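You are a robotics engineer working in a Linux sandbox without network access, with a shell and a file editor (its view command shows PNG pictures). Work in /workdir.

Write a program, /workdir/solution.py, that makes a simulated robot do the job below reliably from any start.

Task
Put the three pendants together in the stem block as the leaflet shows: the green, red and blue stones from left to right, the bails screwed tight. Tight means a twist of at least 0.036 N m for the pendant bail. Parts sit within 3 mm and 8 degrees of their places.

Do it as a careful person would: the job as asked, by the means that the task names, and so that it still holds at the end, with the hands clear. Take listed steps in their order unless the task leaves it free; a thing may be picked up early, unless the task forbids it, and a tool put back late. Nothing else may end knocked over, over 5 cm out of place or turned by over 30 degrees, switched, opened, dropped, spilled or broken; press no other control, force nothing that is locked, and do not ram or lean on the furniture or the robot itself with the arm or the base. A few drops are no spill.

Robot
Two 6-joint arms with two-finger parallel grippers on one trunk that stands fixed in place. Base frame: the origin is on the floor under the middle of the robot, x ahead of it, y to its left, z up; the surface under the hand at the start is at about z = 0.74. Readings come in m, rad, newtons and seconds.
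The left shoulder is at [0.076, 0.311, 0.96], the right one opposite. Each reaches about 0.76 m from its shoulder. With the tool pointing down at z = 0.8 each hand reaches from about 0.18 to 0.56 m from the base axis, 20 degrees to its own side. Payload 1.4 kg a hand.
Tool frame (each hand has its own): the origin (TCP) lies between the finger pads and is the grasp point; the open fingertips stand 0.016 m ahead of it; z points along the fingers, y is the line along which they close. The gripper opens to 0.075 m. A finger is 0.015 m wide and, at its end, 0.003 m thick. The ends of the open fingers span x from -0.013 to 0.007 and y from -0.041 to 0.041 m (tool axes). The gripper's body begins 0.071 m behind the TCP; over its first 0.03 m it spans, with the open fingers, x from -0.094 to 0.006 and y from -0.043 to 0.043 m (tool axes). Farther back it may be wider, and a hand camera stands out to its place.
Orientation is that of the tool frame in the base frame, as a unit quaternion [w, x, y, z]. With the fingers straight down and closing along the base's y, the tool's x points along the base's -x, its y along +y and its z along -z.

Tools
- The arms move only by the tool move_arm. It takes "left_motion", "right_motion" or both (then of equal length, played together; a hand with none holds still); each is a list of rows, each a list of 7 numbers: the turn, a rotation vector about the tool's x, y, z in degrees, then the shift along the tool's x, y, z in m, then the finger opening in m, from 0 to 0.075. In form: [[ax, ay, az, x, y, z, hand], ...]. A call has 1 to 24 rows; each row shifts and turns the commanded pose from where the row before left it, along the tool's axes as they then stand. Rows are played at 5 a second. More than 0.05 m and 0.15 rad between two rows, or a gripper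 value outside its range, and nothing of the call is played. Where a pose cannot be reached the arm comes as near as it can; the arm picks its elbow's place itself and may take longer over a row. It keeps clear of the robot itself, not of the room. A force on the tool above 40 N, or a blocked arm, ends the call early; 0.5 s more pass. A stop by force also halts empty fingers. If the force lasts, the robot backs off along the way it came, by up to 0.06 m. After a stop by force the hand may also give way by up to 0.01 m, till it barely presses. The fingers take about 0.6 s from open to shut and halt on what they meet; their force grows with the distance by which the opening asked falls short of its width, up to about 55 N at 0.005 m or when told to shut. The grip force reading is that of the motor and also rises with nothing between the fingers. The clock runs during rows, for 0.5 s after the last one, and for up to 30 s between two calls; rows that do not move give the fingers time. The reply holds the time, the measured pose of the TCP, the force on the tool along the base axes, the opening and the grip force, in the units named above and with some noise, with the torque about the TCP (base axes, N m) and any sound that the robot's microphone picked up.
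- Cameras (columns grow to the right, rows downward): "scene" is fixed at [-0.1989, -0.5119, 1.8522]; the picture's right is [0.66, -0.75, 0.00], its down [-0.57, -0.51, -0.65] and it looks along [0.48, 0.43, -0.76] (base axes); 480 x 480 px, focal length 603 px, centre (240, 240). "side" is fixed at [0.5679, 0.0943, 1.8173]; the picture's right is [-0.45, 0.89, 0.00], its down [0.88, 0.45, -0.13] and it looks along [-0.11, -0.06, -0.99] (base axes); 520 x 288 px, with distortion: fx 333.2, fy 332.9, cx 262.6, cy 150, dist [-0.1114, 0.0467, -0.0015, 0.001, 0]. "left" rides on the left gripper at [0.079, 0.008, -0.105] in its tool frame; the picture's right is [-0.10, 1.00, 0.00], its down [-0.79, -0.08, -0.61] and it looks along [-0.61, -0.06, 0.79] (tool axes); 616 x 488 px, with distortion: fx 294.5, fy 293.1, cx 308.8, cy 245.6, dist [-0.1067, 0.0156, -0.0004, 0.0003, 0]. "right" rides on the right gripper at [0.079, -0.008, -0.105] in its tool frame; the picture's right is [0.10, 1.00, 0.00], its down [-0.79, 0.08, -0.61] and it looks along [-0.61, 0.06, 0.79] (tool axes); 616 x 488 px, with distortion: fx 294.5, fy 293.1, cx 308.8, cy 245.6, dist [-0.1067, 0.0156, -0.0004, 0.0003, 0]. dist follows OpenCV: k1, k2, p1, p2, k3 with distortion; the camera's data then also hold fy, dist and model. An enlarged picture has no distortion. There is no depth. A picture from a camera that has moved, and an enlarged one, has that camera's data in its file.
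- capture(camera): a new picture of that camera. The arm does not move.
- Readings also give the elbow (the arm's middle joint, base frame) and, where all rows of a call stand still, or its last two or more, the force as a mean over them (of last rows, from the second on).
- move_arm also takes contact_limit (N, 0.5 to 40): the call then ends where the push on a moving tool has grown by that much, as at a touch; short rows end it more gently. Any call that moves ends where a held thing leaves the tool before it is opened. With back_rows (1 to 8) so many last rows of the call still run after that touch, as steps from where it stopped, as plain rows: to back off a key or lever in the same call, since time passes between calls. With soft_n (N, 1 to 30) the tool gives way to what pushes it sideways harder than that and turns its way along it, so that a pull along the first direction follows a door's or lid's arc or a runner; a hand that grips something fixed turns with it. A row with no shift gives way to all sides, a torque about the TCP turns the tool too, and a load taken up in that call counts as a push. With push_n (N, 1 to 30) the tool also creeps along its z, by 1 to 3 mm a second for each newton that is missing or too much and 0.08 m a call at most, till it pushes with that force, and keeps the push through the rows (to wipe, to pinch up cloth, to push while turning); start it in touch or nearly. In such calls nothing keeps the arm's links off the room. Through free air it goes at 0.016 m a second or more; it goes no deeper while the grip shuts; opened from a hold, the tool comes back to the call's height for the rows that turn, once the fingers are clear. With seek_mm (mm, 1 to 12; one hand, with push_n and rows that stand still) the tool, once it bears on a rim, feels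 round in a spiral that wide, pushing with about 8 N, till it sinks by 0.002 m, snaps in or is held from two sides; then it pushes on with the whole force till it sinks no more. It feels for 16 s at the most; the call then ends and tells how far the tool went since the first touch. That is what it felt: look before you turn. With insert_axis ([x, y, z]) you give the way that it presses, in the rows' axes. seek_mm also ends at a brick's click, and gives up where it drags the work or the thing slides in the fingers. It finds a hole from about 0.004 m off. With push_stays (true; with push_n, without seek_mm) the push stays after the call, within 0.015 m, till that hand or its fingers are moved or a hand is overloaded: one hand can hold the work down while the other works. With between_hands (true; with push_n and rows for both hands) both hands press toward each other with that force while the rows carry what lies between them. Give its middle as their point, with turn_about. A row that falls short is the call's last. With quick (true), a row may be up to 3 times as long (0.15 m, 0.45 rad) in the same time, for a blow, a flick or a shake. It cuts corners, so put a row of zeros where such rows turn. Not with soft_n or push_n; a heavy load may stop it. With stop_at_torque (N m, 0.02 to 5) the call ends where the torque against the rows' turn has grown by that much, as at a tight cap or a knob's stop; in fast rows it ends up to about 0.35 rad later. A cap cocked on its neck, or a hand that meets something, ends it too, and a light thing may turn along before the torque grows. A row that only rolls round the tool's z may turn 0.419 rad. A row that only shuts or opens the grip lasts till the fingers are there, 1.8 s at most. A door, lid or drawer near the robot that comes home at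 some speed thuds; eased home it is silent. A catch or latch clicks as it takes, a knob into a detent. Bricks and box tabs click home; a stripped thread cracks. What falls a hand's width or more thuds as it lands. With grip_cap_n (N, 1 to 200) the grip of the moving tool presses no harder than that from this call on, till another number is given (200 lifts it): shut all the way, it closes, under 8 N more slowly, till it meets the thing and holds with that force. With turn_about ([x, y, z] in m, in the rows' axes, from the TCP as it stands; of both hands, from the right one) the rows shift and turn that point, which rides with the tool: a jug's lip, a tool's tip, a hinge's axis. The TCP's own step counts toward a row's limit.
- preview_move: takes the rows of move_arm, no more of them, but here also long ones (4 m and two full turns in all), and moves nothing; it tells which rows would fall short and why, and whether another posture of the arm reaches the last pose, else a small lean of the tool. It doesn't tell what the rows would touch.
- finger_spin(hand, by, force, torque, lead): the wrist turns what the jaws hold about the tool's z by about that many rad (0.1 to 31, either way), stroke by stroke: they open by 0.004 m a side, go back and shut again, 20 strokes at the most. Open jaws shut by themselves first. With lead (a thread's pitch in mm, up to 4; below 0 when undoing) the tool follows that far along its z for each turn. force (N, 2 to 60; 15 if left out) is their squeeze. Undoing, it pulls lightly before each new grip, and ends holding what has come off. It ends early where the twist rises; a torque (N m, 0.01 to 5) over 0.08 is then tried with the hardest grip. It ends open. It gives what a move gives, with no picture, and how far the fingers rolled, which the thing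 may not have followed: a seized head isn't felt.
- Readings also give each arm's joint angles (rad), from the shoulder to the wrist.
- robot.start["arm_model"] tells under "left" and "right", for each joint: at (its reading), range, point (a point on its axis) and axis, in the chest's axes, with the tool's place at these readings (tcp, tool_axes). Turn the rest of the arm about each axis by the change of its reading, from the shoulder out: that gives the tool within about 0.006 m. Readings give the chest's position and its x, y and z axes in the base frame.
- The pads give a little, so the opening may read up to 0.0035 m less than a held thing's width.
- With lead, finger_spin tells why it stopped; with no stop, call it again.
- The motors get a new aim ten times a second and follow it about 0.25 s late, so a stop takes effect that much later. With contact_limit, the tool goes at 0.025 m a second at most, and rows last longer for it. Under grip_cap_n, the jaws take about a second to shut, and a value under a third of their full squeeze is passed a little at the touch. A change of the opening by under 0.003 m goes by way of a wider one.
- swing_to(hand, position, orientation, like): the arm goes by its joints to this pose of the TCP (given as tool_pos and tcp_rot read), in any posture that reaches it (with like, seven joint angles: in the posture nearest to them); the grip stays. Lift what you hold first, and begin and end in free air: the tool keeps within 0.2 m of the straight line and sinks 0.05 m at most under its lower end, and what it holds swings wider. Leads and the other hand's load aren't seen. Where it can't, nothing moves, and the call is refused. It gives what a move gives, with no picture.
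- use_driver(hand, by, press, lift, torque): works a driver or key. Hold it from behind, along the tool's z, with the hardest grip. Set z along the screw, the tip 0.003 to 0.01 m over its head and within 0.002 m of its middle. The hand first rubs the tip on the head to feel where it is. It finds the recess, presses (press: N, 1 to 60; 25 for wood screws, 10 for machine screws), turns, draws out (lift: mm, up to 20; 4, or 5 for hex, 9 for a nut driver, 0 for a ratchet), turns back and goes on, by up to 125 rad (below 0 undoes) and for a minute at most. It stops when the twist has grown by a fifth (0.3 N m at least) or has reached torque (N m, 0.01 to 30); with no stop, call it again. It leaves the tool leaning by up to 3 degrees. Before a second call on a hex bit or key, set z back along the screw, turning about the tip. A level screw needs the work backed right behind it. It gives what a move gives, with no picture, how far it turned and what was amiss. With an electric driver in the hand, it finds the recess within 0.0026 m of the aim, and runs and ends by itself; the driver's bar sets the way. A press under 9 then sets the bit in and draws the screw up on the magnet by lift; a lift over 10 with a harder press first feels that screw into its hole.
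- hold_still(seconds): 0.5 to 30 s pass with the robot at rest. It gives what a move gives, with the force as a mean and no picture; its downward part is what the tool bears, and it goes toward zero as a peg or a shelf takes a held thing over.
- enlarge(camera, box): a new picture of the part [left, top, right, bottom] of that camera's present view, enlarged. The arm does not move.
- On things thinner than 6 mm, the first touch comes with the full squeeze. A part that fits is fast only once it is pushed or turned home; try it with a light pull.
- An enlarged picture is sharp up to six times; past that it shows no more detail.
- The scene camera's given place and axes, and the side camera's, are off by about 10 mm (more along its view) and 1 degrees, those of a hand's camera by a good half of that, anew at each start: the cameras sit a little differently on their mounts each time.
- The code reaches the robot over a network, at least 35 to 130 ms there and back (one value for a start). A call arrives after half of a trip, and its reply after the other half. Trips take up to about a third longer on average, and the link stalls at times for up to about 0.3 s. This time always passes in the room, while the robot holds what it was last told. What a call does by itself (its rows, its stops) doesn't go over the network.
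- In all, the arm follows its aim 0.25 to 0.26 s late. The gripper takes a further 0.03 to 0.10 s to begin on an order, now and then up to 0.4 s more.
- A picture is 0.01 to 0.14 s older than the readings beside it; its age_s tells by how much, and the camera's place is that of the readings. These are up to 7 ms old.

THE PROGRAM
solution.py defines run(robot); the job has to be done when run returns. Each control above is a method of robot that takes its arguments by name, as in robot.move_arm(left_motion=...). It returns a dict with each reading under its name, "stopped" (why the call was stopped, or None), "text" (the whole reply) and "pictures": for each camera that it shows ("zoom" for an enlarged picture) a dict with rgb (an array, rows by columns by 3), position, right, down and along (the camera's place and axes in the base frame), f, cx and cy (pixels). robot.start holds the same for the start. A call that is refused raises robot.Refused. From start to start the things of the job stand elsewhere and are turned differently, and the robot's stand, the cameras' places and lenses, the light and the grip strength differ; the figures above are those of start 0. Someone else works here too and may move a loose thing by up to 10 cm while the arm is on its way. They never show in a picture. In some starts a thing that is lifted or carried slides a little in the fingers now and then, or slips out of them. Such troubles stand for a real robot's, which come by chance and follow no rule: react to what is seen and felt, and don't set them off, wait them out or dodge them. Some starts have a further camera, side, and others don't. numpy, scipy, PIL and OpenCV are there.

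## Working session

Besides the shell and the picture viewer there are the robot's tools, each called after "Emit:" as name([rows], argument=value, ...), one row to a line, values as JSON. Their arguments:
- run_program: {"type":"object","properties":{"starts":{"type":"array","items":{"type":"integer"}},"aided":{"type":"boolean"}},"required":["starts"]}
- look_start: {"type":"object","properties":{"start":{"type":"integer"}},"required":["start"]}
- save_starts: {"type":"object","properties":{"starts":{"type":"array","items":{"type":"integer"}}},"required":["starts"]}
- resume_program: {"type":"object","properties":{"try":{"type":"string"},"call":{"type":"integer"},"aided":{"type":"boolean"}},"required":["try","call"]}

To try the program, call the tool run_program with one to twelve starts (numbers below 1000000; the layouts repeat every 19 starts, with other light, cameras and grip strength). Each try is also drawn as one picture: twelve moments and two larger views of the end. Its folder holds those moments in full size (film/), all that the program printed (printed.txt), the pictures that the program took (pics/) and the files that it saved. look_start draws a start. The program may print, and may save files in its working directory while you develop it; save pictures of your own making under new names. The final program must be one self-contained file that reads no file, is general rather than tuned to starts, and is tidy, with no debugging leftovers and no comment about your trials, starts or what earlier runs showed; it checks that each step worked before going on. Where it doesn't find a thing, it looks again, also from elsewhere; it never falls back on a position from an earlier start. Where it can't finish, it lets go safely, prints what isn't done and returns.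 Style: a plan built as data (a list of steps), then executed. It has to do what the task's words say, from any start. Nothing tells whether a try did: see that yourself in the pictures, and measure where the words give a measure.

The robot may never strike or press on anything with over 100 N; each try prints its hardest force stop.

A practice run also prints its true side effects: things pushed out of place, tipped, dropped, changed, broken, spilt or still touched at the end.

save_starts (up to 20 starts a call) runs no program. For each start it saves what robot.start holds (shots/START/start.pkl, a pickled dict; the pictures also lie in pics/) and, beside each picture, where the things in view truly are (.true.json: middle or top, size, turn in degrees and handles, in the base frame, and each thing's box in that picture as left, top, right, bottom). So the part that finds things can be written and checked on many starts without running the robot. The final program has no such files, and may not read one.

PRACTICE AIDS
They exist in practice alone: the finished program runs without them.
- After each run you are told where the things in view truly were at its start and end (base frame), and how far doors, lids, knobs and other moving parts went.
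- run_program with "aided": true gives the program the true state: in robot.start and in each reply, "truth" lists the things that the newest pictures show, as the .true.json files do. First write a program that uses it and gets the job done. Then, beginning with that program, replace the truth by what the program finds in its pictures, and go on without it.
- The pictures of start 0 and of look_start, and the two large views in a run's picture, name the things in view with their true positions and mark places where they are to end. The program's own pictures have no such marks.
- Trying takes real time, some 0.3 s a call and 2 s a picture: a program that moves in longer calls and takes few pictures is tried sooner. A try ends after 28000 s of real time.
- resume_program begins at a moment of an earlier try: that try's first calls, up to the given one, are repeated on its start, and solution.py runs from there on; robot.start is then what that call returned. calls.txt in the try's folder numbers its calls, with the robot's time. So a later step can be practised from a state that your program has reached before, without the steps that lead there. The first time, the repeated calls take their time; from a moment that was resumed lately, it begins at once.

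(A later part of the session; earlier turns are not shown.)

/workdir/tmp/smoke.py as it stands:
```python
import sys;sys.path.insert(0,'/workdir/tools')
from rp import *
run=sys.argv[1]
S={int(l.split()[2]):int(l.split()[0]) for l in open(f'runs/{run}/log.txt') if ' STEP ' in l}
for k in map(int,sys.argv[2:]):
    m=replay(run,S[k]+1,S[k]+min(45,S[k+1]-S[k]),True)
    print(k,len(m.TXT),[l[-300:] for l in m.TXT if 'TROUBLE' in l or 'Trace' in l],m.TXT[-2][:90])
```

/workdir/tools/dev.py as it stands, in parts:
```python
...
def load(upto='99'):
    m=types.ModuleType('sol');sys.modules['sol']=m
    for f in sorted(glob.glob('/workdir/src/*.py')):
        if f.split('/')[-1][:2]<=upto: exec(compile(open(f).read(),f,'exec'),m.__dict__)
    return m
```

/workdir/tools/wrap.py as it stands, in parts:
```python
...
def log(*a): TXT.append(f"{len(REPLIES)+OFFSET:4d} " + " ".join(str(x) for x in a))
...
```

```bash
cd /workdir && python tmp/smoke.py 029_start200 2 7 15 && python - <<'E'
import pickle
s,R=pickle.load(open('/workdir/runs/029_start200/log.pkl','rb'))
print({(n,'left_force' in r and 'right_force' in r) for n,a,r in R})
E
```

```text
2 17 []  224 STEP 3 fit the left stem t 374.3
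7 59 []  395 STEP 8 fit the right lower dome t 652.7
15 78 []  736    = left bail in ('right', 'tool') [ 7.8 -0.3  7.7] axis [42.9  0.3] yaw -51.2
{('move_arm', True), ('swing_to', True), ('enlarge', False)}
```

Emit:
run_program(starts=[210,211,212,213,214,215,216,217,218,219,220,221], aided=true)

```text
start 210: the program ran to its end; ended at 1165 s after 658 calls; force stops 0; side effects: none; picture: runs/030_start210/film.png
truly, at the start (base frame, m): stem block middle [0.535, 0.01, 0.75], turned -118.0 degrees; pendant stem middle [0.595, 0.34, 0.774], turned -90.0 degrees; pierced dome middle [0.53, 0.34, 0.765], turned -90.0 degrees; green stone bead middle [0.591, 0.152, 0.746], turned 122.0 degrees; pierced dome middle [0.554, -0.198, 0.767], turned -98.0 degrees; pendant stem middle [0.595, 0.27, 0.774], turned -90.0 degrees; pierced dome middle [0.53, 0.27, 0.765], turned -90.0 degrees; red stone bead middle [0.481, 0.4, 0.746], turned 105.0 degrees; pierced dome middle [0.544, -0.267, 0.767], turned -98.0 degrees; pendant stem middle [0.595, 0.2, 0.774], turned -90.0 degrees; pierced dome middle [0.53, 0.2, 0.765], turned -90.0 degrees; blue stone bead middle [0.555, 0.388, 0.746], turned -13.0 degrees; pierced dome middle [0.534, -0.336, 0.767], turned -98.0 degrees; pendant bail middle [0.506, -0.204, 0.761], turned 8.0 degrees; pendant bail middle [0.452, -0.214, 0.761], turned 30.0 degrees; pendant bail middle [0.499, -0.287, 0.761], turned -120.0 degrees
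truly, at the end (base frame, m): stem block middle [0.316, 0.005, 0.75], turned -97.0 degrees; pendant stem middle [0.324, 0.074, 0.774], turned -97.0 degrees; pierced dome middle [0.324, 0.075, 0.779], turned 141.0 degrees; pierced dome middle [0.554, -0.198, 0.767], turned -98.0 degrees; pierced dome middle [0.316, 0.005, 0.779], turned 81.0 degrees; red stone bead middle [0.316, 0.005, 0.783], turned 61.0 degrees; pierced dome middle [0.544, -0.267, 0.767], turned -98.0 degrees; pendant stem middle [0.309, -0.064, 0.774], turned 174.0 degrees; pierced dome middle [0.309, -0.064, 0.779], turned -156.0 degrees; blue stone bead middle [0.308, -0.064, 0.783], turned -152.0 degrees; pierced dome middle [0.534, -0.336, 0.767], turned -98.0 degrees; pendant bail middle [0.506, -0.204, 0.761], turned 8.0 degrees; pendant bail middle [0.452, -0.214, 0.761], turned 30.0 degrees; pendant bail middle [0.499, -0.287, 0.761], turned -120.0 degrees; dome board middle [0.504, -0.261, 0.756], turned -98.0 degrees; stone board middle [0.53, 0.27, 0.752], turned -90.0 degrees
 365 TROUBLE the left arm stopped: dropped
 463 TROUBLE the left arm stopped: dropped
 565 TROUBLE the left arm stopped: dropped

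start 211: the program ran to its end; ended at 1784 s after 923 calls; force stops 0; side effects: none; picture: runs/030_start211/film.png
truly, at the start (base frame, m): stem block middle [0.493, 0.011, 0.75], turned -84.0 degrees; pendant stem middle [0.595, 0.34, 0.774], turned -90.0 degrees; pierced dome middle [0.53, 0.34, 0.765], turned -90.0 degrees; green stone bead middle [0.619, 0.135, 0.746], turned 34.0 degrees; pierced dome middle [0.563, -0.178, 0.767], turned -88.0 degrees; pendant stem middle [0.595, 0.27, 0.774], turned -90.0 degrees; pierced dome middle [0.53, 0.27, 0.765], turned -90.0 degrees; red stone bead middle [0.429, 0.094, 0.746], turned 46.0 degrees; pierced dome middle [0.565, -0.248, 0.767], turned -88.0 degrees; pendant stem middle [0.595, 0.2, 0.774], turned -90.0 degrees; pierced dome middle [0.53, 0.2, 0.765], turned -90.0 degrees; blue stone bead middle [0.416, 0.228, 0.746], turned -115.0 degrees; pierced dome middle [0.567, -0.318, 0.767], turned -88.0 degrees; pendant bail middle [0.444, -0.119, 0.746], turned 0.0 degrees; pendant bail middle [0.373, -0.208, 0.752], turned 165.0 degrees; pendant bail middle [0.377, -0.28, 0.752], turned 37.0 degrees
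truly, at the end (base frame, m): stem block middle [0.315, -0.019, 0.75], turned -93.0 degrees; pendant stem middle [0.319, 0.051, 0.774], turned -93.0 degrees; pierced dome middle [0.319, 0.051, 0.779], turned -63.0 degrees; green stone bead middle [0.319, 0.051, 0.783], turned 99.0 degrees; pierced dome middle [0.563, -0.178, 0.767], turned -88.0 degrees; pendant stem middle [0.315, -0.019, 0.774], turned 177.0 degrees; pierced dome middle [0.315, -0.019, 0.78], turned -109.0 degrees; red stone bead middle [0.321, -0.013, 0.785], turned 42.0 degrees; pierced dome middle [0.565, -0.248, 0.767], turned -88.0 degrees; pendant stem middle [0.312, -0.088, 0.774], turned 177.0 degrees; pierced dome middle [0.313, -0.089, 0.779], turned -123.0 degrees; blue stone bead middle [0.416, 0.228, 0.746], turned -115.0 degrees; pierced dome middle [0.567, -0.318, 0.767], turned -88.0 degrees; pendant bail middle [0.444, -0.119, 0.746], turned 0.0 degrees; pendant bail middle [0.373, -0.208, 0.752], turned 165.0 degrees; pendant bail middle [0.377, -0.28, 0.752], turned 37.0 degrees
Stopped, since not found: red stone. Not done: fit the red stone; fit the blue stone; fit the left upper dome; fit the middle upper dome; fit the right upper dome; fit the left bail; fit the middle bail; fit the right bail
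 360 TROUBLE the left arm stopped: dropped
 418 TROUBLE the green stone is not where it was
 525 TROUBLE the left arm stopped: dropped
 624 TROUBLE not found: red stone
 721 TROUBLE not found: red stone
 817 TROUBLE not found: red stone

start 212: the program ran to its end; ended at 1932 s after 1000 calls; force stops 0; side effects: none; picture: runs/030_start212/film.png
truly, at the start (base frame, m): stem block middle [0.541, 0.055, 0.75], turned 23.0 degrees; pendant stem middle [0.609, 0.447, 0.774], turned -96.0 degrees; pierced dome middle [0.544, 0.453, 0.765], turned -96.0 degrees; green stone bead middle [0.556, 0.194, 0.746], turned 18.0 degrees; pierced dome middle [0.59, -0.083, 0.767], turned -94.0 degrees; pendant stem middle [0.602, 0.377, 0.774], turned -96.0 degrees; pierced dome middle [0.537, 0.384, 0.765], turned -96.0 degrees; red stone bead middle [0.459, 0.167, 0.746], turned 110.0 degrees; pierced dome middle [0.585, -0.153, 0.767], turned -94.0 degrees; pendant stem middle [0.595, 0.307, 0.774], turned -96.0 degrees; pierced dome middle [0.53, 0.314, 0.765], turned -96.0 degrees; blue stone bead middle [0.429, 0.393, 0.746], turned -165.0 degrees; pierced dome middle [0.58, -0.222, 0.767], turned -94.0 degrees; pendant bail middle [0.369, -0.081, 0.752], turned 131.0 degrees; pendant bail middle [0.405, -0.213, 0.752], turned 161.0 degrees; pendant bail middle [0.42, -0.29, 0.752], turned -157.0 degrees
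truly, at the end (base frame, m): stem block middle [0.297, 0.028, 0.75], turned -88.0 degrees; pendant stem middle [0.294, 0.098, 0.774], turned 2.0 degrees; pierced dome middle [0.294, 0.099, 0.779], turned 102.0 degrees; green stone bead middle [0.294, 0.098, 0.783], turned 108.0 degrees; pierced dome middle [0.294, 0.098, 0.788], turned 86.0 degrees; pendant stem middle [0.298, 0.028, 0.774], turned -88.0 degrees; pierced dome middle [0.298, 0.028, 0.779], turned 77.0 degrees; red stone bead middle [0.298, 0.028, 0.783], turned -10.0 degrees; pierced dome middle [0.585, -0.153, 0.767], turned -94.0 degrees; pendant stem middle [0.301, -0.042, 0.774], turned -178.0 degrees; pierced dome middle [0.301, -0.042, 0.779], turned -179.0 degrees; blue stone bead middle [0.301, -0.042, 0.783], turned 87.0 degrees; pierced dome middle [0.58, -0.222, 0.767], turned -94.0 degrees; pendant bail middle [0.369, -0.081, 0.752], turned 131.0 degrees; pendant bail middle [0.405, -0.213, 0.752], turned 161.0 degrees; pendant bail middle [0.42, -0.29, 0.752], turned -157.0 degrees
Stopped, since not found: left upper dome. Not done: fit the left upper dome; fit the middle upper dome; fit the right upper dome; fit the left bail; fit the middle bail; fit the right bail
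 579 TROUBLE the right arm stopped: dropped
 685 TROUBLE not found: left upper dome
 788 TROUBLE not found: left upper dome
 891 TROUBLE not found: left upper dome
 996 TROUBLE not found: left upper dome

start 213: the program ran to its end; ended at 1114 s after 592 calls; force stops 0; side effects: none; picture: runs/030_start213/film.png
truly, at the start (base frame, m): stem block middle [0.506, -0.061, 0.75], turned -164.0 degrees; pendant stem middle [0.598, 0.346, 0.774], turned -104.0 degrees; pierced dome middle [0.535, 0.361, 0.765], turned -104.0 degrees; green stone bead middle [0.47, 0.075, 0.746], turned 57.0 degrees; pierced dome middle [0.571, -0.205, 0.767], turned -90.0 degrees; pendant stem middle [0.581, 0.278, 0.774], turned -104.0 degrees; pierced dome middle [0.518, 0.294, 0.765], turned -104.0 degrees; red stone bead middle [0.69, 0.307, 0.746], turned 120.0 degrees; pierced dome middle [0.571, -0.275, 0.767], turned -90.0 degrees; pendant stem middle [0.564, 0.21, 0.774], turned -104.0 degrees; pierced dome middle [0.501, 0.226, 0.765], turned -104.0 degrees; blue stone bead middle [0.578, 0.121, 0.746], turned 126.0 degrees; pierced dome middle [0.571, -0.345, 0.767], turned -90.0 degrees; pendant bail middle [0.411, -0.253, 0.746], turned 95.0 degrees; pendant bail middle [0.393, -0.249, 0.752], turned -62.0 degrees; pendant bail middle [0.399, -0.364, 0.752], turned 66.0 degrees
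truly, at the end (base frame, m): stem block middle [0.316, -0.007, 0.75], turned -97.0 degrees; pendant stem middle [0.325, 0.062, 0.774], turned -7.0 degrees; pierced dome middle [0.539, 0.367, 0.765], turned -105.0 degrees; green stone bead middle [0.47, 0.075, 0.746], turned 57.0 degrees; pierced dome middle [0.571, -0.205, 0.767], turned -90.0 degrees; pendant stem middle [0.317, -0.007, 0.774], turned 173.0 degrees; pierced dome middle [0.52, 0.3, 0.765], turned -103.0 degrees; red stone bead middle [0.69, 0.307, 0.746], turned 120.0 degrees; pierced dome middle [0.571, -0.275, 0.767], turned -90.0 degrees; pendant stem middle [0.309, -0.077, 0.774], turned -96.0 degrees; pierced dome middle [0.475, 0.232, 0.753], turned -100.0 degrees; blue stone bead middle [0.578, 0.121, 0.746], turned 126.0 degrees; pierced dome middle [0.571, -0.345, 0.767], turned -90.0 degrees; pendant bail middle [0.411, -0.253, 0.746], turned 95.0 degrees; pendant bail middle [0.393, -0.249, 0.752], turned -62.0 degrees; pendant bail middle [0.399, -0.364, 0.752], turned 66.0 degrees
 155 TROUBLE the left arm stopped: dropped
 263 TROUBLE the left arm stopped: dropped
 426 TROUBLE the left arm stopped: dropped

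start 214: the program ran to its end; ended at 1404 s after 735 calls; force stops 0; side effects: none; picture: runs/030_start214/film.png
truly, at the start (base frame, m): stem block middle [0.539, 0.128, 0.75], turned 37.0 degrees; pendant stem middle [0.595, 0.44, 0.774], turned -90.0 degrees; pierced dome middle [0.53, 0.44, 0.765], turned -90.0 degrees; green stone bead middle [0.38, 0.134, 0.746], turned -34.0 degrees; pierced dome middle [0.573, -0.08, 0.767], turned -89.0 degrees; pendant stem middle [0.595, 0.37, 0.774], turned -90.0 degrees; pierced dome middle [0.53, 0.37, 0.765], turned -90.0 degrees; red stone bead middle [0.587, 0.263, 0.755], turned 172.0 degrees; pierced dome middle [0.575, -0.15, 0.767], turned -89.0 degrees; pendant stem middle [0.595, 0.3, 0.774], turned -90.0 degrees; pierced dome middle [0.53, 0.3, 0.765], turned -90.0 degrees; blue stone bead middle [0.482, 0.491, 0.746], turned -14.0 degrees; pierced dome middle [0.576, -0.219, 0.767], turned -89.0 degrees; pendant bail middle [0.498, -0.054, 0.761], turned -83.0 degrees; pendant bail middle [0.416, -0.208, 0.746], turned -10.0 degrees; pendant bail middle [0.471, -0.289, 0.752], turned 143.0 degrees
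truly, at the end (base frame, m): stem block middle [0.304, 0.022, 0.75], turned -83.0 degrees; pendant stem middle [0.296, 0.091, 0.774], turned -83.0 degrees; pierced dome middle [0.53, 0.44, 0.765], turned -90.0 degrees; green stone bead middle [0.38, 0.134, 0.746], turned -34.0 degrees; pierced dome middle [0.573, -0.08, 0.767], turned -89.0 degrees; pendant stem middle [0.304, 0.022, 0.774], turned -174.0 degrees; pierced dome middle [0.53, 0.37, 0.765], turned -90.0 degrees; red stone bead middle [0.587, 0.263, 0.755], turned 172.0 degrees; pierced dome middle [0.575, -0.15, 0.767], turned -89.0 degrees; pendant stem middle [0.313, -0.067, 0.766], turned -173.0 degrees; pierced dome middle [0.53, 0.3, 0.765], turned -90.0 degrees; blue stone bead middle [0.482, 0.491, 0.746], turned -14.0 degrees; pierced dome middle [0.576, -0.219, 0.767], turned -89.0 degrees; pendant bail middle [0.498, -0.054, 0.761], turned -83.0 degrees; pendant bail middle [0.416, -0.208, 0.746], turned -10.0 degrees; pendant bail middle [0.471, -0.289, 0.752], turned 143.0 degrees
Stopped, since no hand can take the right stem. Not done: fit the right stem; fit the left lower dome; fit the middle lower dome; fit the right lower dome; fit the green stone; fit the red stone; fit the blue stone; fit the left upper dome; fit the middle upper dome; fit the right upper dome; fit the left bail; fit the middle bail; fit the right bail
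 112 TROUBLE the block is not where it was
 237 TROUBLE the left arm stopped: dropped
 420 TROUBLE the left arm stopped: dropped
 527 TROUBLE the left arm stopped: dropped
 587 TROUBLE no hand can take the right stem
 635 TROUBLE no hand can take the right stem

start 215: the program ran to its end; ended at 1846 s after 1010 calls; force stops 0; side effects: none; picture: runs/030_start215/film.png
truly, at the start (base frame, m): stem block middle [0.556, -0.008, 0.75], turned 119.0 degrees; pendant stem middle [0.602, 0.335, 0.774], turned -89.0 degrees; pierced dome middle [0.537, 0.334, 0.765], turned -89.0 degrees; green stone bead middle [0.395, 0.341, 0.746], turned 152.0 degrees; pierced dome middle [0.57, -0.18, 0.767], turned -90.0 degrees; pendant stem middle [0.603, 0.265, 0.774], turned -89.0 degrees; pierced dome middle [0.538, 0.264, 0.765], turned -89.0 degrees; red stone bead middle [0.451, 0.009, 0.746], turned 162.0 degrees; pierced dome middle [0.57, -0.25, 0.767], turned -90.0 degrees; pendant stem middle [0.604, 0.195, 0.774], turned -89.0 degrees; pierced dome middle [0.539, 0.194, 0.765], turned -89.0 degrees; blue stone bead middle [0.452, 0.366, 0.755], turned 62.0 degrees; pierced dome middle [0.57, -0.32, 0.767], turned -90.0 degrees; pendant bail middle [0.422, -0.175, 0.752], turned 63.0 degrees; pendant bail middle [0.416, -0.278, 0.752], turned -34.0 degrees; pendant bail middle [0.567, -0.385, 0.752], turned 96.0 degrees
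truly, at the end (base frame, m): stem block middle [0.315, 0.025, 0.75], turned -91.0 degrees; pendant stem middle [0.317, 0.094, 0.774], turned -91.0 degrees; pierced dome middle [0.317, 0.095, 0.779], turned -38.0 degrees; green stone bead middle [0.317, 0.095, 0.783], turned -156.0 degrees; pierced dome middle [0.317, 0.094, 0.788], turned -61.0 degrees; pendant stem middle [0.316, 0.024, 0.774], turned 179.0 degrees; pierced dome middle [0.316, 0.025, 0.779], turned -77.0 degrees; red stone bead middle [0.315, 0.024, 0.783], turned -156.0 degrees; pierced dome middle [0.316, 0.024, 0.788], turned -77.0 degrees; pendant stem middle [0.314, -0.046, 0.774], turned 179.0 degrees; pierced dome middle [0.314, -0.046, 0.779], turned -106.0 degrees; blue stone bead middle [0.314, -0.046, 0.783], turned -28.0 degrees; pierced dome middle [0.314, -0.046, 0.788], turned -136.0 degrees; pendant bail middle [0.317, 0.094, 0.808], turned 146.0 degrees; pendant bail middle [0.316, 0.024, 0.808], turned 0.0 degrees; pendant bail middle [0.314, -0.046, 0.808], turned -36.0 degrees
 633 TROUBLE the right arm stopped: dropped
 745 TROUBLE the right arm stopped: dropped
 798 TROUBLE the middle bail is not where it was
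 920 TROUBLE the right arm stopped: dropped

start 216: the program ran to its end; ended at 2360 s after 1186 calls; force stops 0; side effects: none; picture: runs/030_start216/film.png
truly, at the start (base frame, m): stem block middle [0.434, 0.024, 0.75], turned 23.0 degrees; pendant stem middle [0.612, 0.356, 0.774], turned -95.0 degrees; pierced dome middle [0.548, 0.361, 0.765], turned -95.0 degrees; green stone bead middle [0.473, -0.056, 0.746], turned 101.0 degrees; pierced dome middle [0.58, -0.179, 0.767], turned -87.0 degrees; pendant stem middle [0.607, 0.286, 0.774], turned -95.0 degrees; pierced dome middle [0.542, 0.292, 0.765], turned -95.0 degrees; red stone bead middle [0.543, -0.032, 0.746], turned 162.0 degrees; pierced dome middle [0.583, -0.249, 0.767], turned -87.0 degrees; pendant stem middle [0.601, 0.217, 0.774], turned -95.0 degrees; pierced dome middle [0.536, 0.222, 0.765], turned -95.0 degrees; blue stone bead middle [0.606, 0.126, 0.746], turned 110.0 degrees; pierced dome middle [0.586, -0.319, 0.767], turned -87.0 degrees; pendant bail middle [0.394, -0.219, 0.752], turned 116.0 degrees; pendant bail middle [0.516, -0.253, 0.761], turned -129.0 degrees; pendant bail middle [0.474, -0.287, 0.761], turned -52.0 degrees
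truly, at the end (base frame, m): stem block middle [0.318, 0.019, 0.75], turned -81.0 degrees; pendant stem middle [0.308, 0.089, 0.774], turned -171.0 degrees; pierced dome middle [0.308, 0.089, 0.779], turned 113.0 degrees; green stone bead middle [0.308, 0.089, 0.783], turned -16.0 degrees; pierced dome middle [0.308, 0.089, 0.788], turned -21.0 degrees; pendant stem middle [0.359, -0.272, 0.754], turned -106.0 degrees; pierced dome middle [0.365, -0.273, 0.757], turned -133.0 degrees; red stone bead middle [0.37, -0.274, 0.757], turned -167.0 degrees; pierced dome middle [0.375, -0.275, 0.76], turned 72.0 degrees; pendant stem middle [0.329, -0.049, 0.774], turned -171.0 degrees; pierced dome middle [0.329, -0.049, 0.779], turned -51.0 degrees; blue stone bead middle [0.328, -0.049, 0.783], turned 126.0 degrees; pierced dome middle [0.329, -0.049, 0.788], turned -137.0 degrees; pendant bail middle [0.391, -0.277, 0.765], turned 87.0 degrees; pendant bail middle [0.308, 0.089, 0.808], turned 158.0 degrees; pendant bail middle [0.473, -0.287, 0.761], turned -52.0 degrees
Stopped, since not found: middle bail. Not done: fit the middle bail; fit the right bail
 578 TROUBLE the right arm stopped: dropped
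 709 TROUBLE the right arm stopped: dropped
 840 TROUBLE not found: middle bail
 955 TROUBLE not found: middle bail
1068 TROUBLE not found: middle bail
1182 TROUBLE not found: middle bail

start 217: the program ran to its end; ended at 1354 s after 669 calls; force stops 0; side effects: none; picture: runs/030_start217/film.png
truly, at the start (base frame, m): stem block middle [0.468, 0.01, 0.75], turned 179.0 degrees; pendant stem middle [0.595, 0.34, 0.774], turned -90.0 degrees; pierced dome middle [0.53, 0.34, 0.765], turned -90.0 degrees; green stone bead middle [0.689, 0.347, 0.746], turned -47.0 degrees; pierced dome middle [0.57, -0.18, 0.767], turned -90.0 degrees; pendant stem middle [0.595, 0.27, 0.774], turned -90.0 degrees; pierced dome middle [0.53, 0.27, 0.765], turned -90.0 degrees; red stone bead middle [0.435, 0.237, 0.755], turned 37.0 degrees; pierced dome middle [0.57, -0.25, 0.767], turned -90.0 degrees; pendant stem middle [0.595, 0.2, 0.774], turned -90.0 degrees; pierced dome middle [0.53, 0.2, 0.765], turned -90.0 degrees; blue stone bead middle [0.457, 0.397, 0.746], turned -119.0 degrees; pierced dome middle [0.57, -0.32, 0.767], turned -90.0 degrees; pendant bail middle [0.468, -0.119, 0.746], turned 14.0 degrees; pendant bail middle [0.418, -0.251, 0.752], turned -144.0 degrees; pendant bail middle [0.432, -0.334, 0.761], turned -146.0 degrees
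truly, at the end (base frame, m): stem block middle [0.305, 0.01, 0.75], turned -92.0 degrees; pendant stem middle [0.307, 0.079, 0.774], turned -91.0 degrees; pierced dome middle [0.317, 0.086, 0.775], turned 115.0 degrees; green stone bead middle [0.689, 0.347, 0.746], turned -47.0 degrees; pierced dome middle [0.57, -0.18, 0.767], turned -90.0 degrees; pendant stem middle [0.306, 0.01, 0.774], turned 178.0 degrees; pierced dome middle [0.53, 0.27, 0.765], turned -90.0 degrees; red stone bead middle [0.435, 0.237, 0.755], turned 37.0 degrees; pierced dome middle [0.57, -0.25, 0.767], turned -90.0 degrees; pendant stem middle [0.304, -0.06, 0.774], turned 179.0 degrees; pierced dome middle [0.53, 0.2, 0.765], turned -90.0 degrees; blue stone bead middle [0.457, 0.397, 0.746], turned -119.0 degrees; pierced dome middle [0.57, -0.32, 0.767], turned -90.0 degrees; pendant bail middle [0.468, -0.119, 0.746], turned 14.0 degrees; pendant bail middle [0.418, -0.251, 0.752], turned -144.0 degrees; pendant bail middle [0.432, -0.334, 0.761], turned -146.0 degrees
Stopped, since not found: left lower dome. Not done: fit the left lower dome; fit the middle lower dome; fit the right lower dome; fit the green stone; fit the red stone; fit the blue stone; fit the left upper dome; fit the middle upper dome; fit the right upper dome; fit the left bail; fit the middle bail; fit the right bail
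 272 TROUBLE the left arm stopped: dropped
 371 TROUBLE not found: left lower dome
 469 TROUBLE not found: left lower dome
 567 TROUBLE not found: left lower dome
 665 TROUBLE not found: left lower dome

start 218: the program ran to its end; ended at 2149 s after 1135 calls; force stops 0; side effects: none; picture: runs/030_start218/film.png
truly, at the start (base frame, m): stem block middle [0.437, -0.021, 0.75], turned 148.0 degrees; pendant stem middle [0.595, 0.34, 0.774], turned -90.0 degrees; pierced dome middle [0.53, 0.34, 0.765], turned -90.0 degrees; green stone bead middle [0.655, 0.3, 0.746], turned -126.0 degrees; pierced dome middle [0.57, -0.18, 0.767], turned -90.0 degrees; pendant stem middle [0.595, 0.27, 0.774], turned -90.0 degrees; pierced dome middle [0.53, 0.27, 0.765], turned -90.0 degrees; red stone bead middle [0.523, -0.022, 0.746], turned 55.0 degrees; pierced dome middle [0.57, -0.25, 0.767], turned -90.0 degrees; pendant stem middle [0.595, 0.2, 0.774], turned -90.0 degrees; pierced dome middle [0.53, 0.2, 0.765], turned -90.0 degrees; blue stone bead middle [0.413, 0.183, 0.746], turned 171.0 degrees; pierced dome middle [0.57, -0.32, 0.767], turned -90.0 degrees; pendant bail middle [0.432, -0.183, 0.761], turned 46.0 degrees; pendant bail middle [0.408, -0.277, 0.752], turned -169.0 degrees; pendant bail middle [0.555, -0.379, 0.752], turned 152.0 degrees
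truly, at the end (base frame, m): stem block middle [0.305, -0.004, 0.75], turned -93.0 degrees; pendant stem middle [0.309, 0.065, 0.774], turned -93.0 degrees; pierced dome middle [0.309, 0.065, 0.779], turned 117.0 degrees; green stone bead middle [0.309, 0.065, 0.783], turned 163.0 degrees; pierced dome middle [0.309, 0.065, 0.788], turned -78.0 degrees; pendant stem middle [0.306, -0.004, 0.774], turned 178.0 degrees; pierced dome middle [0.307, -0.004, 0.779], turned -94.0 degrees; red stone bead middle [0.306, -0.004, 0.783], turned -103.0 degrees; pierced dome middle [0.307, -0.004, 0.788], turned -94.0 degrees; pendant stem middle [0.303, -0.074, 0.774], turned 178.0 degrees; pierced dome middle [0.304, -0.074, 0.779], turned 58.0 degrees; blue stone bead middle [0.303, -0.074, 0.783], turned -158.0 degrees; pierced dome middle [0.304, -0.074, 0.788], turned 162.0 degrees; pendant bail middle [0.309, 0.065, 0.808], turned -25.0 degrees; pendant bail middle [0.306, -0.004, 0.808], turned -80.0 degrees; pendant bail middle [0.555, -0.379, 0.752], turned 152.0 degrees
Stopped, since not found: middle bail. Not done: fit the middle bail; fit the right bail
 597 TROUBLE the right arm stopped: dropped
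 782 TROUBLE the right arm stopped: dropped
 838 TROUBLE the middle bail is not where it was
 935 TROUBLE not found: middle bail
1033 TROUBLE not found: middle bail
1131 TROUBLE not found: middle bail

start 219: the program ran to its end; ended at 1589 s after 835 calls; force stops 0; side effects: none; picture: runs/030_start219/film.png
truly, at the start (base frame, m): stem block middle [0.499, 0.009, 0.75], turned -87.0 degrees; pendant stem middle [0.591, 0.362, 0.774], turned -80.0 degrees; pierced dome middle [0.527, 0.351, 0.765], turned -80.0 degrees; green stone bead middle [0.542, 0.065, 0.746], turned -80.0 degrees; pierced dome middle [0.555, -0.177, 0.767], turned -90.0 degrees; pendant stem middle [0.603, 0.293, 0.774], turned -80.0 degrees; pierced dome middle [0.539, 0.282, 0.765], turned -80.0 degrees; red stone bead middle [0.446, 0.363, 0.755], turned 118.0 degrees; pierced dome middle [0.555, -0.247, 0.767], turned -90.0 degrees; pendant stem middle [0.615, 0.224, 0.774], turned -80.0 degrees; pierced dome middle [0.551, 0.213, 0.765], turned -80.0 degrees; blue stone bead middle [0.433, -0.005, 0.746], turned -10.0 degrees; pierced dome middle [0.556, -0.317, 0.767], turned -90.0 degrees; pendant bail middle [0.557, -0.116, 0.746], turned -179.0 degrees; pendant bail middle [0.493, -0.309, 0.761], turned -123.0 degrees; pendant bail middle [0.447, -0.382, 0.746], turned 13.0 degrees
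truly, at the end (base frame, m): stem block middle [0.301, 0.022, 0.75], turned -86.0 degrees; pendant stem middle [0.297, 0.092, 0.774], turned -176.0 degrees; pierced dome middle [0.297, 0.092, 0.779], turned 124.0 degrees; green stone bead middle [0.29, 0.095, 0.785], turned -85.0 degrees; pierced dome middle [0.555, -0.177, 0.767], turned -90.0 degrees; pendant stem middle [0.302, 0.022, 0.774], turned -176.0 degrees; pierced dome middle [0.302, 0.021, 0.779], turned -56.0 degrees; red stone bead middle [0.446, 0.362, 0.755], turned 118.0 degrees; pierced dome middle [0.555, -0.247, 0.767], turned -90.0 degrees; pendant stem middle [0.306, -0.048, 0.774], turned -176.0 degrees; pierced dome middle [0.306, -0.047, 0.779], turned -87.0 degrees; blue stone bead middle [0.433, -0.005, 0.746], turned -10.0 degrees; pierced dome middle [0.556, -0.317, 0.767], turned -90.0 degrees; pendant bail middle [0.557, -0.116, 0.746], turned -179.0 degrees; pendant bail middle [0.493, -0.309, 0.761], turned -123.0 degrees; pendant bail middle [0.447, -0.382, 0.746], turned 13.0 degrees
Stopped, since not found: green stone. Not done: fit the green stone; fit the red stone; fit the blue stone; fit the left upper dome; fit the middle upper dome; fit the right upper dome; fit the left bail; fit the middle bail; fit the right bail
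 440 TROUBLE the left arm stopped: dropped
 538 TROUBLE not found: green stone
 634 TROUBLE not found: green stone
 733 TROUBLE not found: green stone
 831 TROUBLE not found: green stone

start 220: the program ran to its end; ended at 2664 s after 1469 calls; force stops 0; side effects: none; picture: runs/030_start220/film.png
truly, at the start (base frame, m): stem block middle [0.548, 0.051, 0.75], turned 53.0 degrees; pendant stem middle [0.591, 0.377, 0.774], turned -94.0 degrees; pierced dome middle [0.526, 0.381, 0.765], turned -94.0 degrees; green stone bead middle [0.485, 0.471, 0.746], turned -136.0 degrees; pierced dome middle [0.587, -0.156, 0.767], turned -104.0 degrees; pendant stem middle [0.586, 0.307, 0.774], turned -94.0 degrees; pierced dome middle [0.521, 0.312, 0.765], turned -94.0 degrees; red stone bead middle [0.376, 0.379, 0.746], turned 32.0 degrees; pierced dome middle [0.57, -0.224, 0.767], turned -104.0 degrees; pendant stem middle [0.582, 0.238, 0.774], turned -94.0 degrees; pierced dome middle [0.517, 0.242, 0.765], turned -94.0 degrees; blue stone bead middle [0.454, 0.213, 0.755], turned 5.0 degrees; pierced dome middle [0.554, -0.292, 0.767], turned -104.0 degrees; pendant bail middle [0.462, -0.096, 0.761], turned 98.0 degrees; pendant bail middle [0.46, -0.165, 0.761], turned 28.0 degrees; pendant bail middle [0.444, -0.248, 0.761], turned 101.0 degrees
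truly, at the end (base frame, m): stem block middle [0.308, 0.002, 0.75], turned -89.0 degrees; pendant stem middle [0.308, 0.072, 0.774], turned -90.0 degrees; pierced dome middle [0.308, 0.072, 0.779], turned 105.0 degrees; green stone bead middle [0.308, 0.072, 0.783], turned 65.0 degrees; pierced dome middle [0.308, 0.072, 0.788], turned -29.0 degrees; pendant stem middle [0.309, 0.002, 0.774], turned -179.0 degrees; pierced dome middle [0.31, 0.002, 0.779], turned 61.0 degrees; red stone bead middle [0.309, 0.002, 0.783], turned -88.0 degrees; pierced dome middle [0.353, -0.273, 0.744], turned -164.0 degrees; pendant stem middle [0.31, -0.068, 0.774], turned -179.0 degrees; pierced dome middle [0.31, -0.067, 0.779], turned -134.0 degrees; blue stone bead middle [0.31, -0.067, 0.783], turned -66.0 degrees; pierced dome middle [0.549, -0.299, 0.767], turned -103.0 degrees; pendant bail middle [0.457, -0.102, 0.761], turned 98.0 degrees; pendant bail middle [0.455, -0.171, 0.761], turned 28.0 degrees; pendant bail middle [0.49, -0.272, 0.761], turned 80.0 degrees
Stopped, since the middle upper dome does not get to its place. Not done: fit the middle upper dome; fit the right upper dome; fit the left bail; fit the middle bail; fit the right bail
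 521 TROUBLE the right arm stopped: dropped
 623 TROUBLE the right arm stopped: out of reach
 941 TROUBLE the middle upper dome does not get to its place
1180 TROUBLE the right arm stopped: out of reach
1465 TROUBLE the middle upper dome does not get to its place

start 221: the program ran to its end; ended at 1763 s after 895 calls; force stops 0; side effects: none; picture: runs/030_start221/film.png
truly, at the start (base frame, m): stem block middle [0.502, 0.104, 0.75], turned 177.0 degrees; pendant stem middle [0.6, 0.447, 0.774], turned -95.0 degrees; pierced dome middle [0.535, 0.452, 0.765], turned -95.0 degrees; green stone bead middle [0.614, 0.184, 0.746], turned -118.0 degrees; pierced dome middle [0.582, -0.11, 0.767], turned -86.0 degrees; pendant stem middle [0.594, 0.377, 0.774], turned -95.0 degrees; pierced dome middle [0.529, 0.382, 0.765], turned -95.0 degrees; red stone bead middle [0.444, 0.403, 0.755], turned 92.0 degrees; pierced dome middle [0.586, -0.18, 0.767], turned -86.0 degrees; pendant stem middle [0.588, 0.307, 0.774], turned -95.0 degrees; pierced dome middle [0.523, 0.313, 0.765], turned -95.0 degrees; blue stone bead middle [0.459, 0.17, 0.746], turned 41.0 degrees; pierced dome middle [0.591, -0.25, 0.767], turned -86.0 degrees; pendant bail middle [0.412, -0.006, 0.752], turned -139.0 degrees; pendant bail middle [0.398, -0.108, 0.752], turned 167.0 degrees; pendant bail middle [0.415, -0.243, 0.752], turned 22.0 degrees
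truly, at the end (base frame, m): stem block middle [0.315, 0.009, 0.75], turned -94.0 degrees; pendant stem middle [0.321, 0.079, 0.774], turned -2.0 degrees; pierced dome middle [0.321, 0.079, 0.779], turned 102.0 degrees; green stone bead middle [0.321, 0.079, 0.783], turned 57.0 degrees; pierced dome middle [0.321, 0.079, 0.788], turned -19.0 degrees; pendant stem middle [0.315, 0.009, 0.774], turned -4.0 degrees; pierced dome middle [0.316, 0.01, 0.779], turned 55.0 degrees; red stone bead middle [0.316, 0.009, 0.783], turned 39.0 degrees; pierced dome middle [0.316, 0.009, 0.788], turned 130.0 degrees; pendant stem middle [0.31, -0.061, 0.774], turned 176.0 degrees; pierced dome middle [0.31, -0.061, 0.779], turned -171.0 degrees; blue stone bead middle [0.311, -0.061, 0.783], turned 155.0 degrees; pierced dome middle [0.31, -0.062, 0.788], turned -141.0 degrees; pendant bail middle [0.321, 0.079, 0.808], turned 134.0 degrees; pendant bail middle [0.398, -0.108, 0.752], turned 167.0 degrees; pendant bail middle [0.415, -0.243, 0.752], turned 22.0 degrees
Stopped, since no hand can take the left bail. Not done: fit the left bail; fit the middle bail; fit the right bail
 571 TROUBLE the left arm stopped: dropped
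 675 TROUBLE not found: left bail
 791 TROUBLE not found: left bail
 845 TROUBLE no hand can take the left bail
 891 TROUBLE no hand can take the left bail
```

```bash
cd /workdir; W=150 tools/lg 030_start216 695 718 'fit |stroke|= ' ; echo; W=150 tools/lg 030_start221 568 573 'fit |stroke|= ';  W=150 tools/lg 030_start221 615 846 'fit |stroke|travel' | head -50; echo;  W=150 tools/lg 030_start218 770 784 'fit |stroke|= '; W=150 tools/lg 030_start218 828 895 'board|block|travel' | head -30
```

```text
 700 grip r (0, 20) -> 11.6 16.9
 701 glide r miss [-0.2 -0.1 0.1] [-0. 0.1 0.] z 46.4 F [1.2, 0.6, -2.7] Tz -0.06 w 11.6
 703 glide r miss [-0.7 -0.3 0.3] [0. -0.1 0.] z 98.2 F [-0.1, -0.1, -2.2] Tz -0.01 w 11.6
 704 travel r [315.5 15.8 852.2] tilt 14 miss [-1.2 1.2 0.5] w 11.6
 705 mouth off [2.2 -1.2 33.7] [-0.1 2.2 0.] true-believed [1. -0.3 1.] tilt 0 stems [0, 0, 0]
 706 glide r miss [-1.6 -0.1 0.1] [-0.1 0.3 0.1] z 77.6 F [-0.3, -0.3, 0.8] Tz -0.01 w 11.6
 707 mouth off [0.3 0.6 11.6] [0.6 -1.9 -0.] true-believed [0.1 0.7 1.1] tilt 2 stems [0, 0, 0]
 708 DROP middle bail
 709 TROUBLE the right arm stopped: dropped
 709 RECOVER
 709 SETDOWN
 710 glide r miss [2.5 3.1 5.8] [0.5 -0.7 0.2] z 92.7 F [-0.1, 0.3, -3.0] Tz 0.01 w 10.7
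 713 travel r [337.5 -269.7 798.] tilt 15 miss [0.2 -1.8 -11.6] w 10.7
 715 glide r miss [1.8 -1.8 -33.3] [-0.2 -0.7 0.2] z 54.9 F [1.3, 0.1, 20.1] Tz -0.03 w 10.7
 716 sink 7.0 went [-1.2 -0.1 -0.3] F [3.5, 1.4, 23.3]
 718 grip r (np.float64(0.024),) -> 23.8 0.1

 568 mouth off [1.6 0.1 35.] [-0.1 -0. -0.1] true-believed [1. 0.4 -1.] tilt 2 stems [0, 0, 0]
 569 glide l miss [1.2 -1.3 1.2] [-0.2 -0.2 -0.2] z 76.0 F [-2.4, 2.2, 1.3] Tz -0.03 w 12.1
 570 mouth off [-1.3 1.3 9.9] [0.2 -0.4 -0.2] true-believed [0.9 1.2 0.] tilt 2 stems [0, 0, 0]
 570 DROP left bail
 571 TROUBLE the left arm stopped: dropped
 571 RECOVER
 572 grip l (0.0142,) -> 14.1 0.1
 573 glide l miss [-1.1 1.3 -0.7] [0.1 0.2 -0.1] z 99.1 F [-3.1, 1.8, -0.3] Tz -0.03 w 14.1
 626 = discover left bail False
 626 = discover left bail False
 626 = discover left bail False
 626 identify left bail [319.9 77.1 750.] False
 631 = discover left bail False
 631 = discover left bail False
 631 = discover left bail False
 631 identify left bail [333.4 145.9 750.] False
 675 TROUBLE not found: left bail
 675 RECOVER
 677 grip r (0.0641,) -> 64.0 0.0
 729 = discover left bail False
 729 = discover left bail False
 729 = discover left bail False
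 729 identify left bail [319.9 77.1 750.] False
 734 = discover left bail False
 734 = discover left bail False
 734 = discover left bail False
 734 identify left bail [346.9 88. 750.] False
 739 = discover left bail False
 739 = discover left bail False
 739 = discover left bail False
 739 identify left bail [333.7 145.8 750.] False
 746 = discover left bail False
 746 = discover left bail False
 746 = discover left bail False
 746 identify left bail [334.1 -71.6 750.] False
 791 TROUBLE not found: left bail
 791 RECOVER
 793 grip r (0.075,) -> 75.0 0.1
 845 = discover left bail False
 845 = discover left bail True [340.1 57.2 752.1] tilt 0.1 yaw 108
 845 identify left bail [319.9 77.1 750.] True [340.1 57.2 752.1] 0.1
 845 TROUBLE no hand can take the left bail
 845 RECOVER

 771 grip r (0, 20) -> 11.5 20.5
 772 glide r miss [-1.6 0.2 1.8] [-0.1 0.3 0.1] z 44.4 F [-0.3, -0.1, -1.1] Tz 0.0 w 11.5
 774 glide r miss [-0.6 -0.3 3.] [0. -0.1 0.] z 95.5 F [-1.6, -0.1, -1.7] Tz 0.02 w 11.5
 776 travel r [307.2 -1. 852.] tilt 14 miss [0.4 -0.6 1.3] w 11.5
 777 mouth off [0.1 1.2 33.6] [-0.5 -0.3 -0.] true-believed [1.3 -1.1 0.] tilt 1 stems [0, 0, 0]
 778 glide r miss [1. 0.5 1.] [-0.2 -0.3 0.1] z 76.5 F [0.2, -1.7, 1.1] Tz 0.0 w 11.5
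 779 mouth off [-0.9 -0.5 11.1] [0.8 -0.5 0.1] true-believed [1.3 -0.7 0.5] tilt 1 stems [0, 0, 0]
 781 DROP middle bail
 782 TROUBLE the right arm stopped: dropped
 782 RECOVER
 783 grip r (0.0142,) -> 14.0 0.1
 784 glide r miss [-1.2 -2. -6.5] [-0.9 0.6 -0.1] z 105.0 F [-0.5, -1.2, -1.3] Tz -0.01 w 14.0
 831 STEP 16 fit the middle bail t 1442.5
 836 = discover middle bail False
 836 = discover middle bail False
 836 fit middle bail: sup 0.81 sur 2.9 d [9.8 2. 1.8] [-5.8 17.6 4.1] 
 836 = discover middle bail True [388.9 4.4 746.3] tilt 73.7 yaw -85
 836 identify middle bail [308.1 -2.8 750.] True [388.9 4.4 746.3] 73.7
 838 fit middle bail: none
 838 = middle bail in None [388.9 4.4 746.3] axis [-73.5 -2.6] yaw -84.9
 838 TROUBLE the middle bail is not where it was
 838 RECOVER
 840 grip r (0.0379,) -> 38.2 0.1
 841 glide r miss [-1.1 0.8 -0.2] [0.1 -0.1 0.2] z 100.7 F [-3.1, -2.1, -1.2] Tz -0.02 w 38.2
 886 STEP 16 fit the middle bail t 1564.4
 891 = discover middle bail False
 891 = discover middle bail False
 891 = discover middle bail False
 891 identify middle bail [388.9 4.4 750.] False
```

```bash
cd /workdir && W=190 tools/lg 030_start220 598 626 'fit ' | head -50; W=150 tools/lg 030_start220 675 745 'fit |stroke|travel|glide' | head -40; echo; W=150 tools/lg 030_start214 578 588 'board|block|travel'
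```

```text
 598 travel r [301.4 -256.2 845.] tilt 18 miss [-1.2 0.7 -0.4] w 52.1
 599 = discover middle upper dome False
 599 = discover middle upper dome True [313.6 -273.8 744.6] tilt 179.9 yaw -174
 599 identify middle upper dome [328.6 -270.6 750.] True [313.6 -273.8 744.6] 179.9
 600 travel r [318.9 -273.2 797.6] tilt 35 miss [1.1 1.1 -0.9] w 53.7
 601 = middle upper dome in None [312.9 -273.9 744.7] axis [0. -0.] yaw -172.5
 602 glide r miss [1.6 0.4 -0.] [-0.1 -0.5 -0.2] z 22.0 F [-2.0, 0.3, 1.3] Tz 0.02 w 53.7
 603 = middle upper dome in None [312.9 -273.9 744.7] axis [0. -0.] yaw -172.1
 604 stroke r miss [-2.8 0.6 -3.2] [0.1 0.2 0.1] q3 -0.01
 605 stroke r miss [-1.2 0.4 -3.6] [0.1 -0.2 0.] q3 -0.01
 606 stroke r miss [-1.7 0.5 -2.7] [-0. 0.2 0.1] q3 -0.01
 607 stroke r miss [-0.1 0.6 -3.] [0. -0.1 0.1] q3 0.0
 608 stroke r miss [-1.5 -0.2 -1.9] [0.1 0.4 0.] q3 -0.0
 610 = middle upper dome in None [312.9 -274.1 744.7] axis [0. -0.] yaw -171.8
 611 stroke r miss [-1.3 -0.6 -2.] [0.1 -0.1 0.] q3 0.0
 612 stroke r miss [-1.3 0.6 -1.7] [0.2 0. -0.1] q3 0.0
 613 stroke r miss [-1.2 0.4 -1.2] [0.1 0.2 0.1] q3 0.01
 614 stroke r miss [-0.9 1.1 -0.6] [0.2 0.2 0.1] q3 0.01
 615 stroke r miss [-0.6 0.8 -0.5] [0.1 0.1 0.3] q3 0.01
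 617 = middle upper dome in None [312.9 -274.1 744.6] axis [0. 0.] yaw -171.7
 619 grip r (0, 15) -> 39.4 14.5
 619 = middle upper dome before [-4. 0. 14.1] axis [-34.5 1.2] yaw -1.1
 620 glide r miss [4.7 0.8 6.7] [0.1 -0.2 -0.] z 42.2 F [-0.1, 0.5, -2.2] Tz -0.03 w 39.4
 621 = middle upper dome in ('right', 'tool') [-3.4 -0.1 14.3] axis [-34.7 1.5] yaw -1.0
 621 SETDOWN
 622 glide r miss [2.5 0.1 5.6] [-0. 0.2 -0.] z 94.7 F [-1.0, 0.0, -1.6] Tz 0.0 w 39.4
 623 TROUBLE the right arm stopped: out of reach
 623 RECOVER
 623 SETDOWN
 624 glide r miss [2. -0.9 3.5] [0.1 -0.9 -0.2] z 97.7 F [1.0, -0.2, -2.4] Tz 0.02 w 39.4
 685 = discover middle upper dome False
 685 = discover middle upper dome True [366.7 -267.2 744.6] tilt 179.9 yaw -177
 685 identify middle upper dome [341.5 -269.3 750.] True [366.7 -267.2 744.6] 179.9
 687 = middle upper dome in None [366.7 -266.2 744.6] axis [-0. -0.] yaw -176.6
 689 = middle upper dome in None [366.5 -266.1 745.] axis [-0. -0.] yaw -176.5
 692 = middle upper dome in None [366.6 -266.2 745.] axis [-0.1 -0.2] yaw -176.1
 694 grip r (0, 15) -> 39.4 15.0
 694 = middle upper dome before [3.8 0. 14.] axis [44.7 0.2] yaw -0.8
 696 = middle upper dome in ('right', 'tool') [4. -0. 14.] axis [44.8 0.4] yaw -1.0
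 696 SETDOWN
 699 = middle upper dome in ('right', 'tool') [4. 0.1 14.1] axis [44.3 0.3] yaw -0.9
 701 sink 7.0 went [-0.9 0.4 -6.3] F [-1.9, 0.5, 1.2]
 703 grip r (np.float64(0.052000000000000005),) -> 52.4 0.1
 710 = discover middle upper dome False
 710 = discover middle upper dome True [309.6 -271.9 744.6] tilt 179.9 yaw -176
 710 identify middle upper dome [328.4 -270.3 750.] True [309.6 -271.9 744.6] 179.9
 712 = middle upper dome in None [308.9 -271.9 744.6] axis [0. -0.1] yaw -175.4
 714 = middle upper dome in None [308.9 -271.6 744.6] axis [0. -0.] yaw -174.8
 720 = middle upper dome in None [308.9 -271.6 744.6] axis [-0. -0.] yaw -174.5
 725 = middle upper dome in None [308.8 -271.6 744.6] axis [-0. -0.] yaw -174.3
 728 = middle upper dome in None [308.8 -271.7 744.6] axis [-0. 0.] yaw -174.2
 730 grip r (0, 15) -> 39.4 14.7
 730 = middle upper dome before [-4. 0. 14.2] axis [-34.3 0.7] yaw -1.4
 732 = middle upper dome in ('right', 'tool') [-3.7 -0.1 14.3] axis [-34.5 1.2] yaw -1.2
 732 SETDOWN
 735 = middle upper dome in ('right', 'tool') [-3.8 0. 14.3] axis [-34.3 0.7] yaw -1.4
 737 sink 6.8 went [1.5 1. -5.3] F [-0.7, -0.5, 3.7]
 739 grip r (np.float64(0.052000000000000005),) -> 52.4 0.1

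 582 = discover right stem False
 582 = discover right stem False
 582 = discover right stem False
 582 identify right stem [312.3 -44.7 750.] False
 587 = discover right stem False
 587 fit right stem: sup 1.00 sur 4.2 d [-3.5 15. 0.3] [-7.4 13.3 -21.8] 
 587 = discover right stem True [329.5 -69.9 746.] tilt 99.6 yaw -152
 587 identify right stem [316.3 -96.7 750.] True [329.5 -69.9 746.] 99.6
 587 TROUBLE no hand can take the right stem
 587 RECOVER
```

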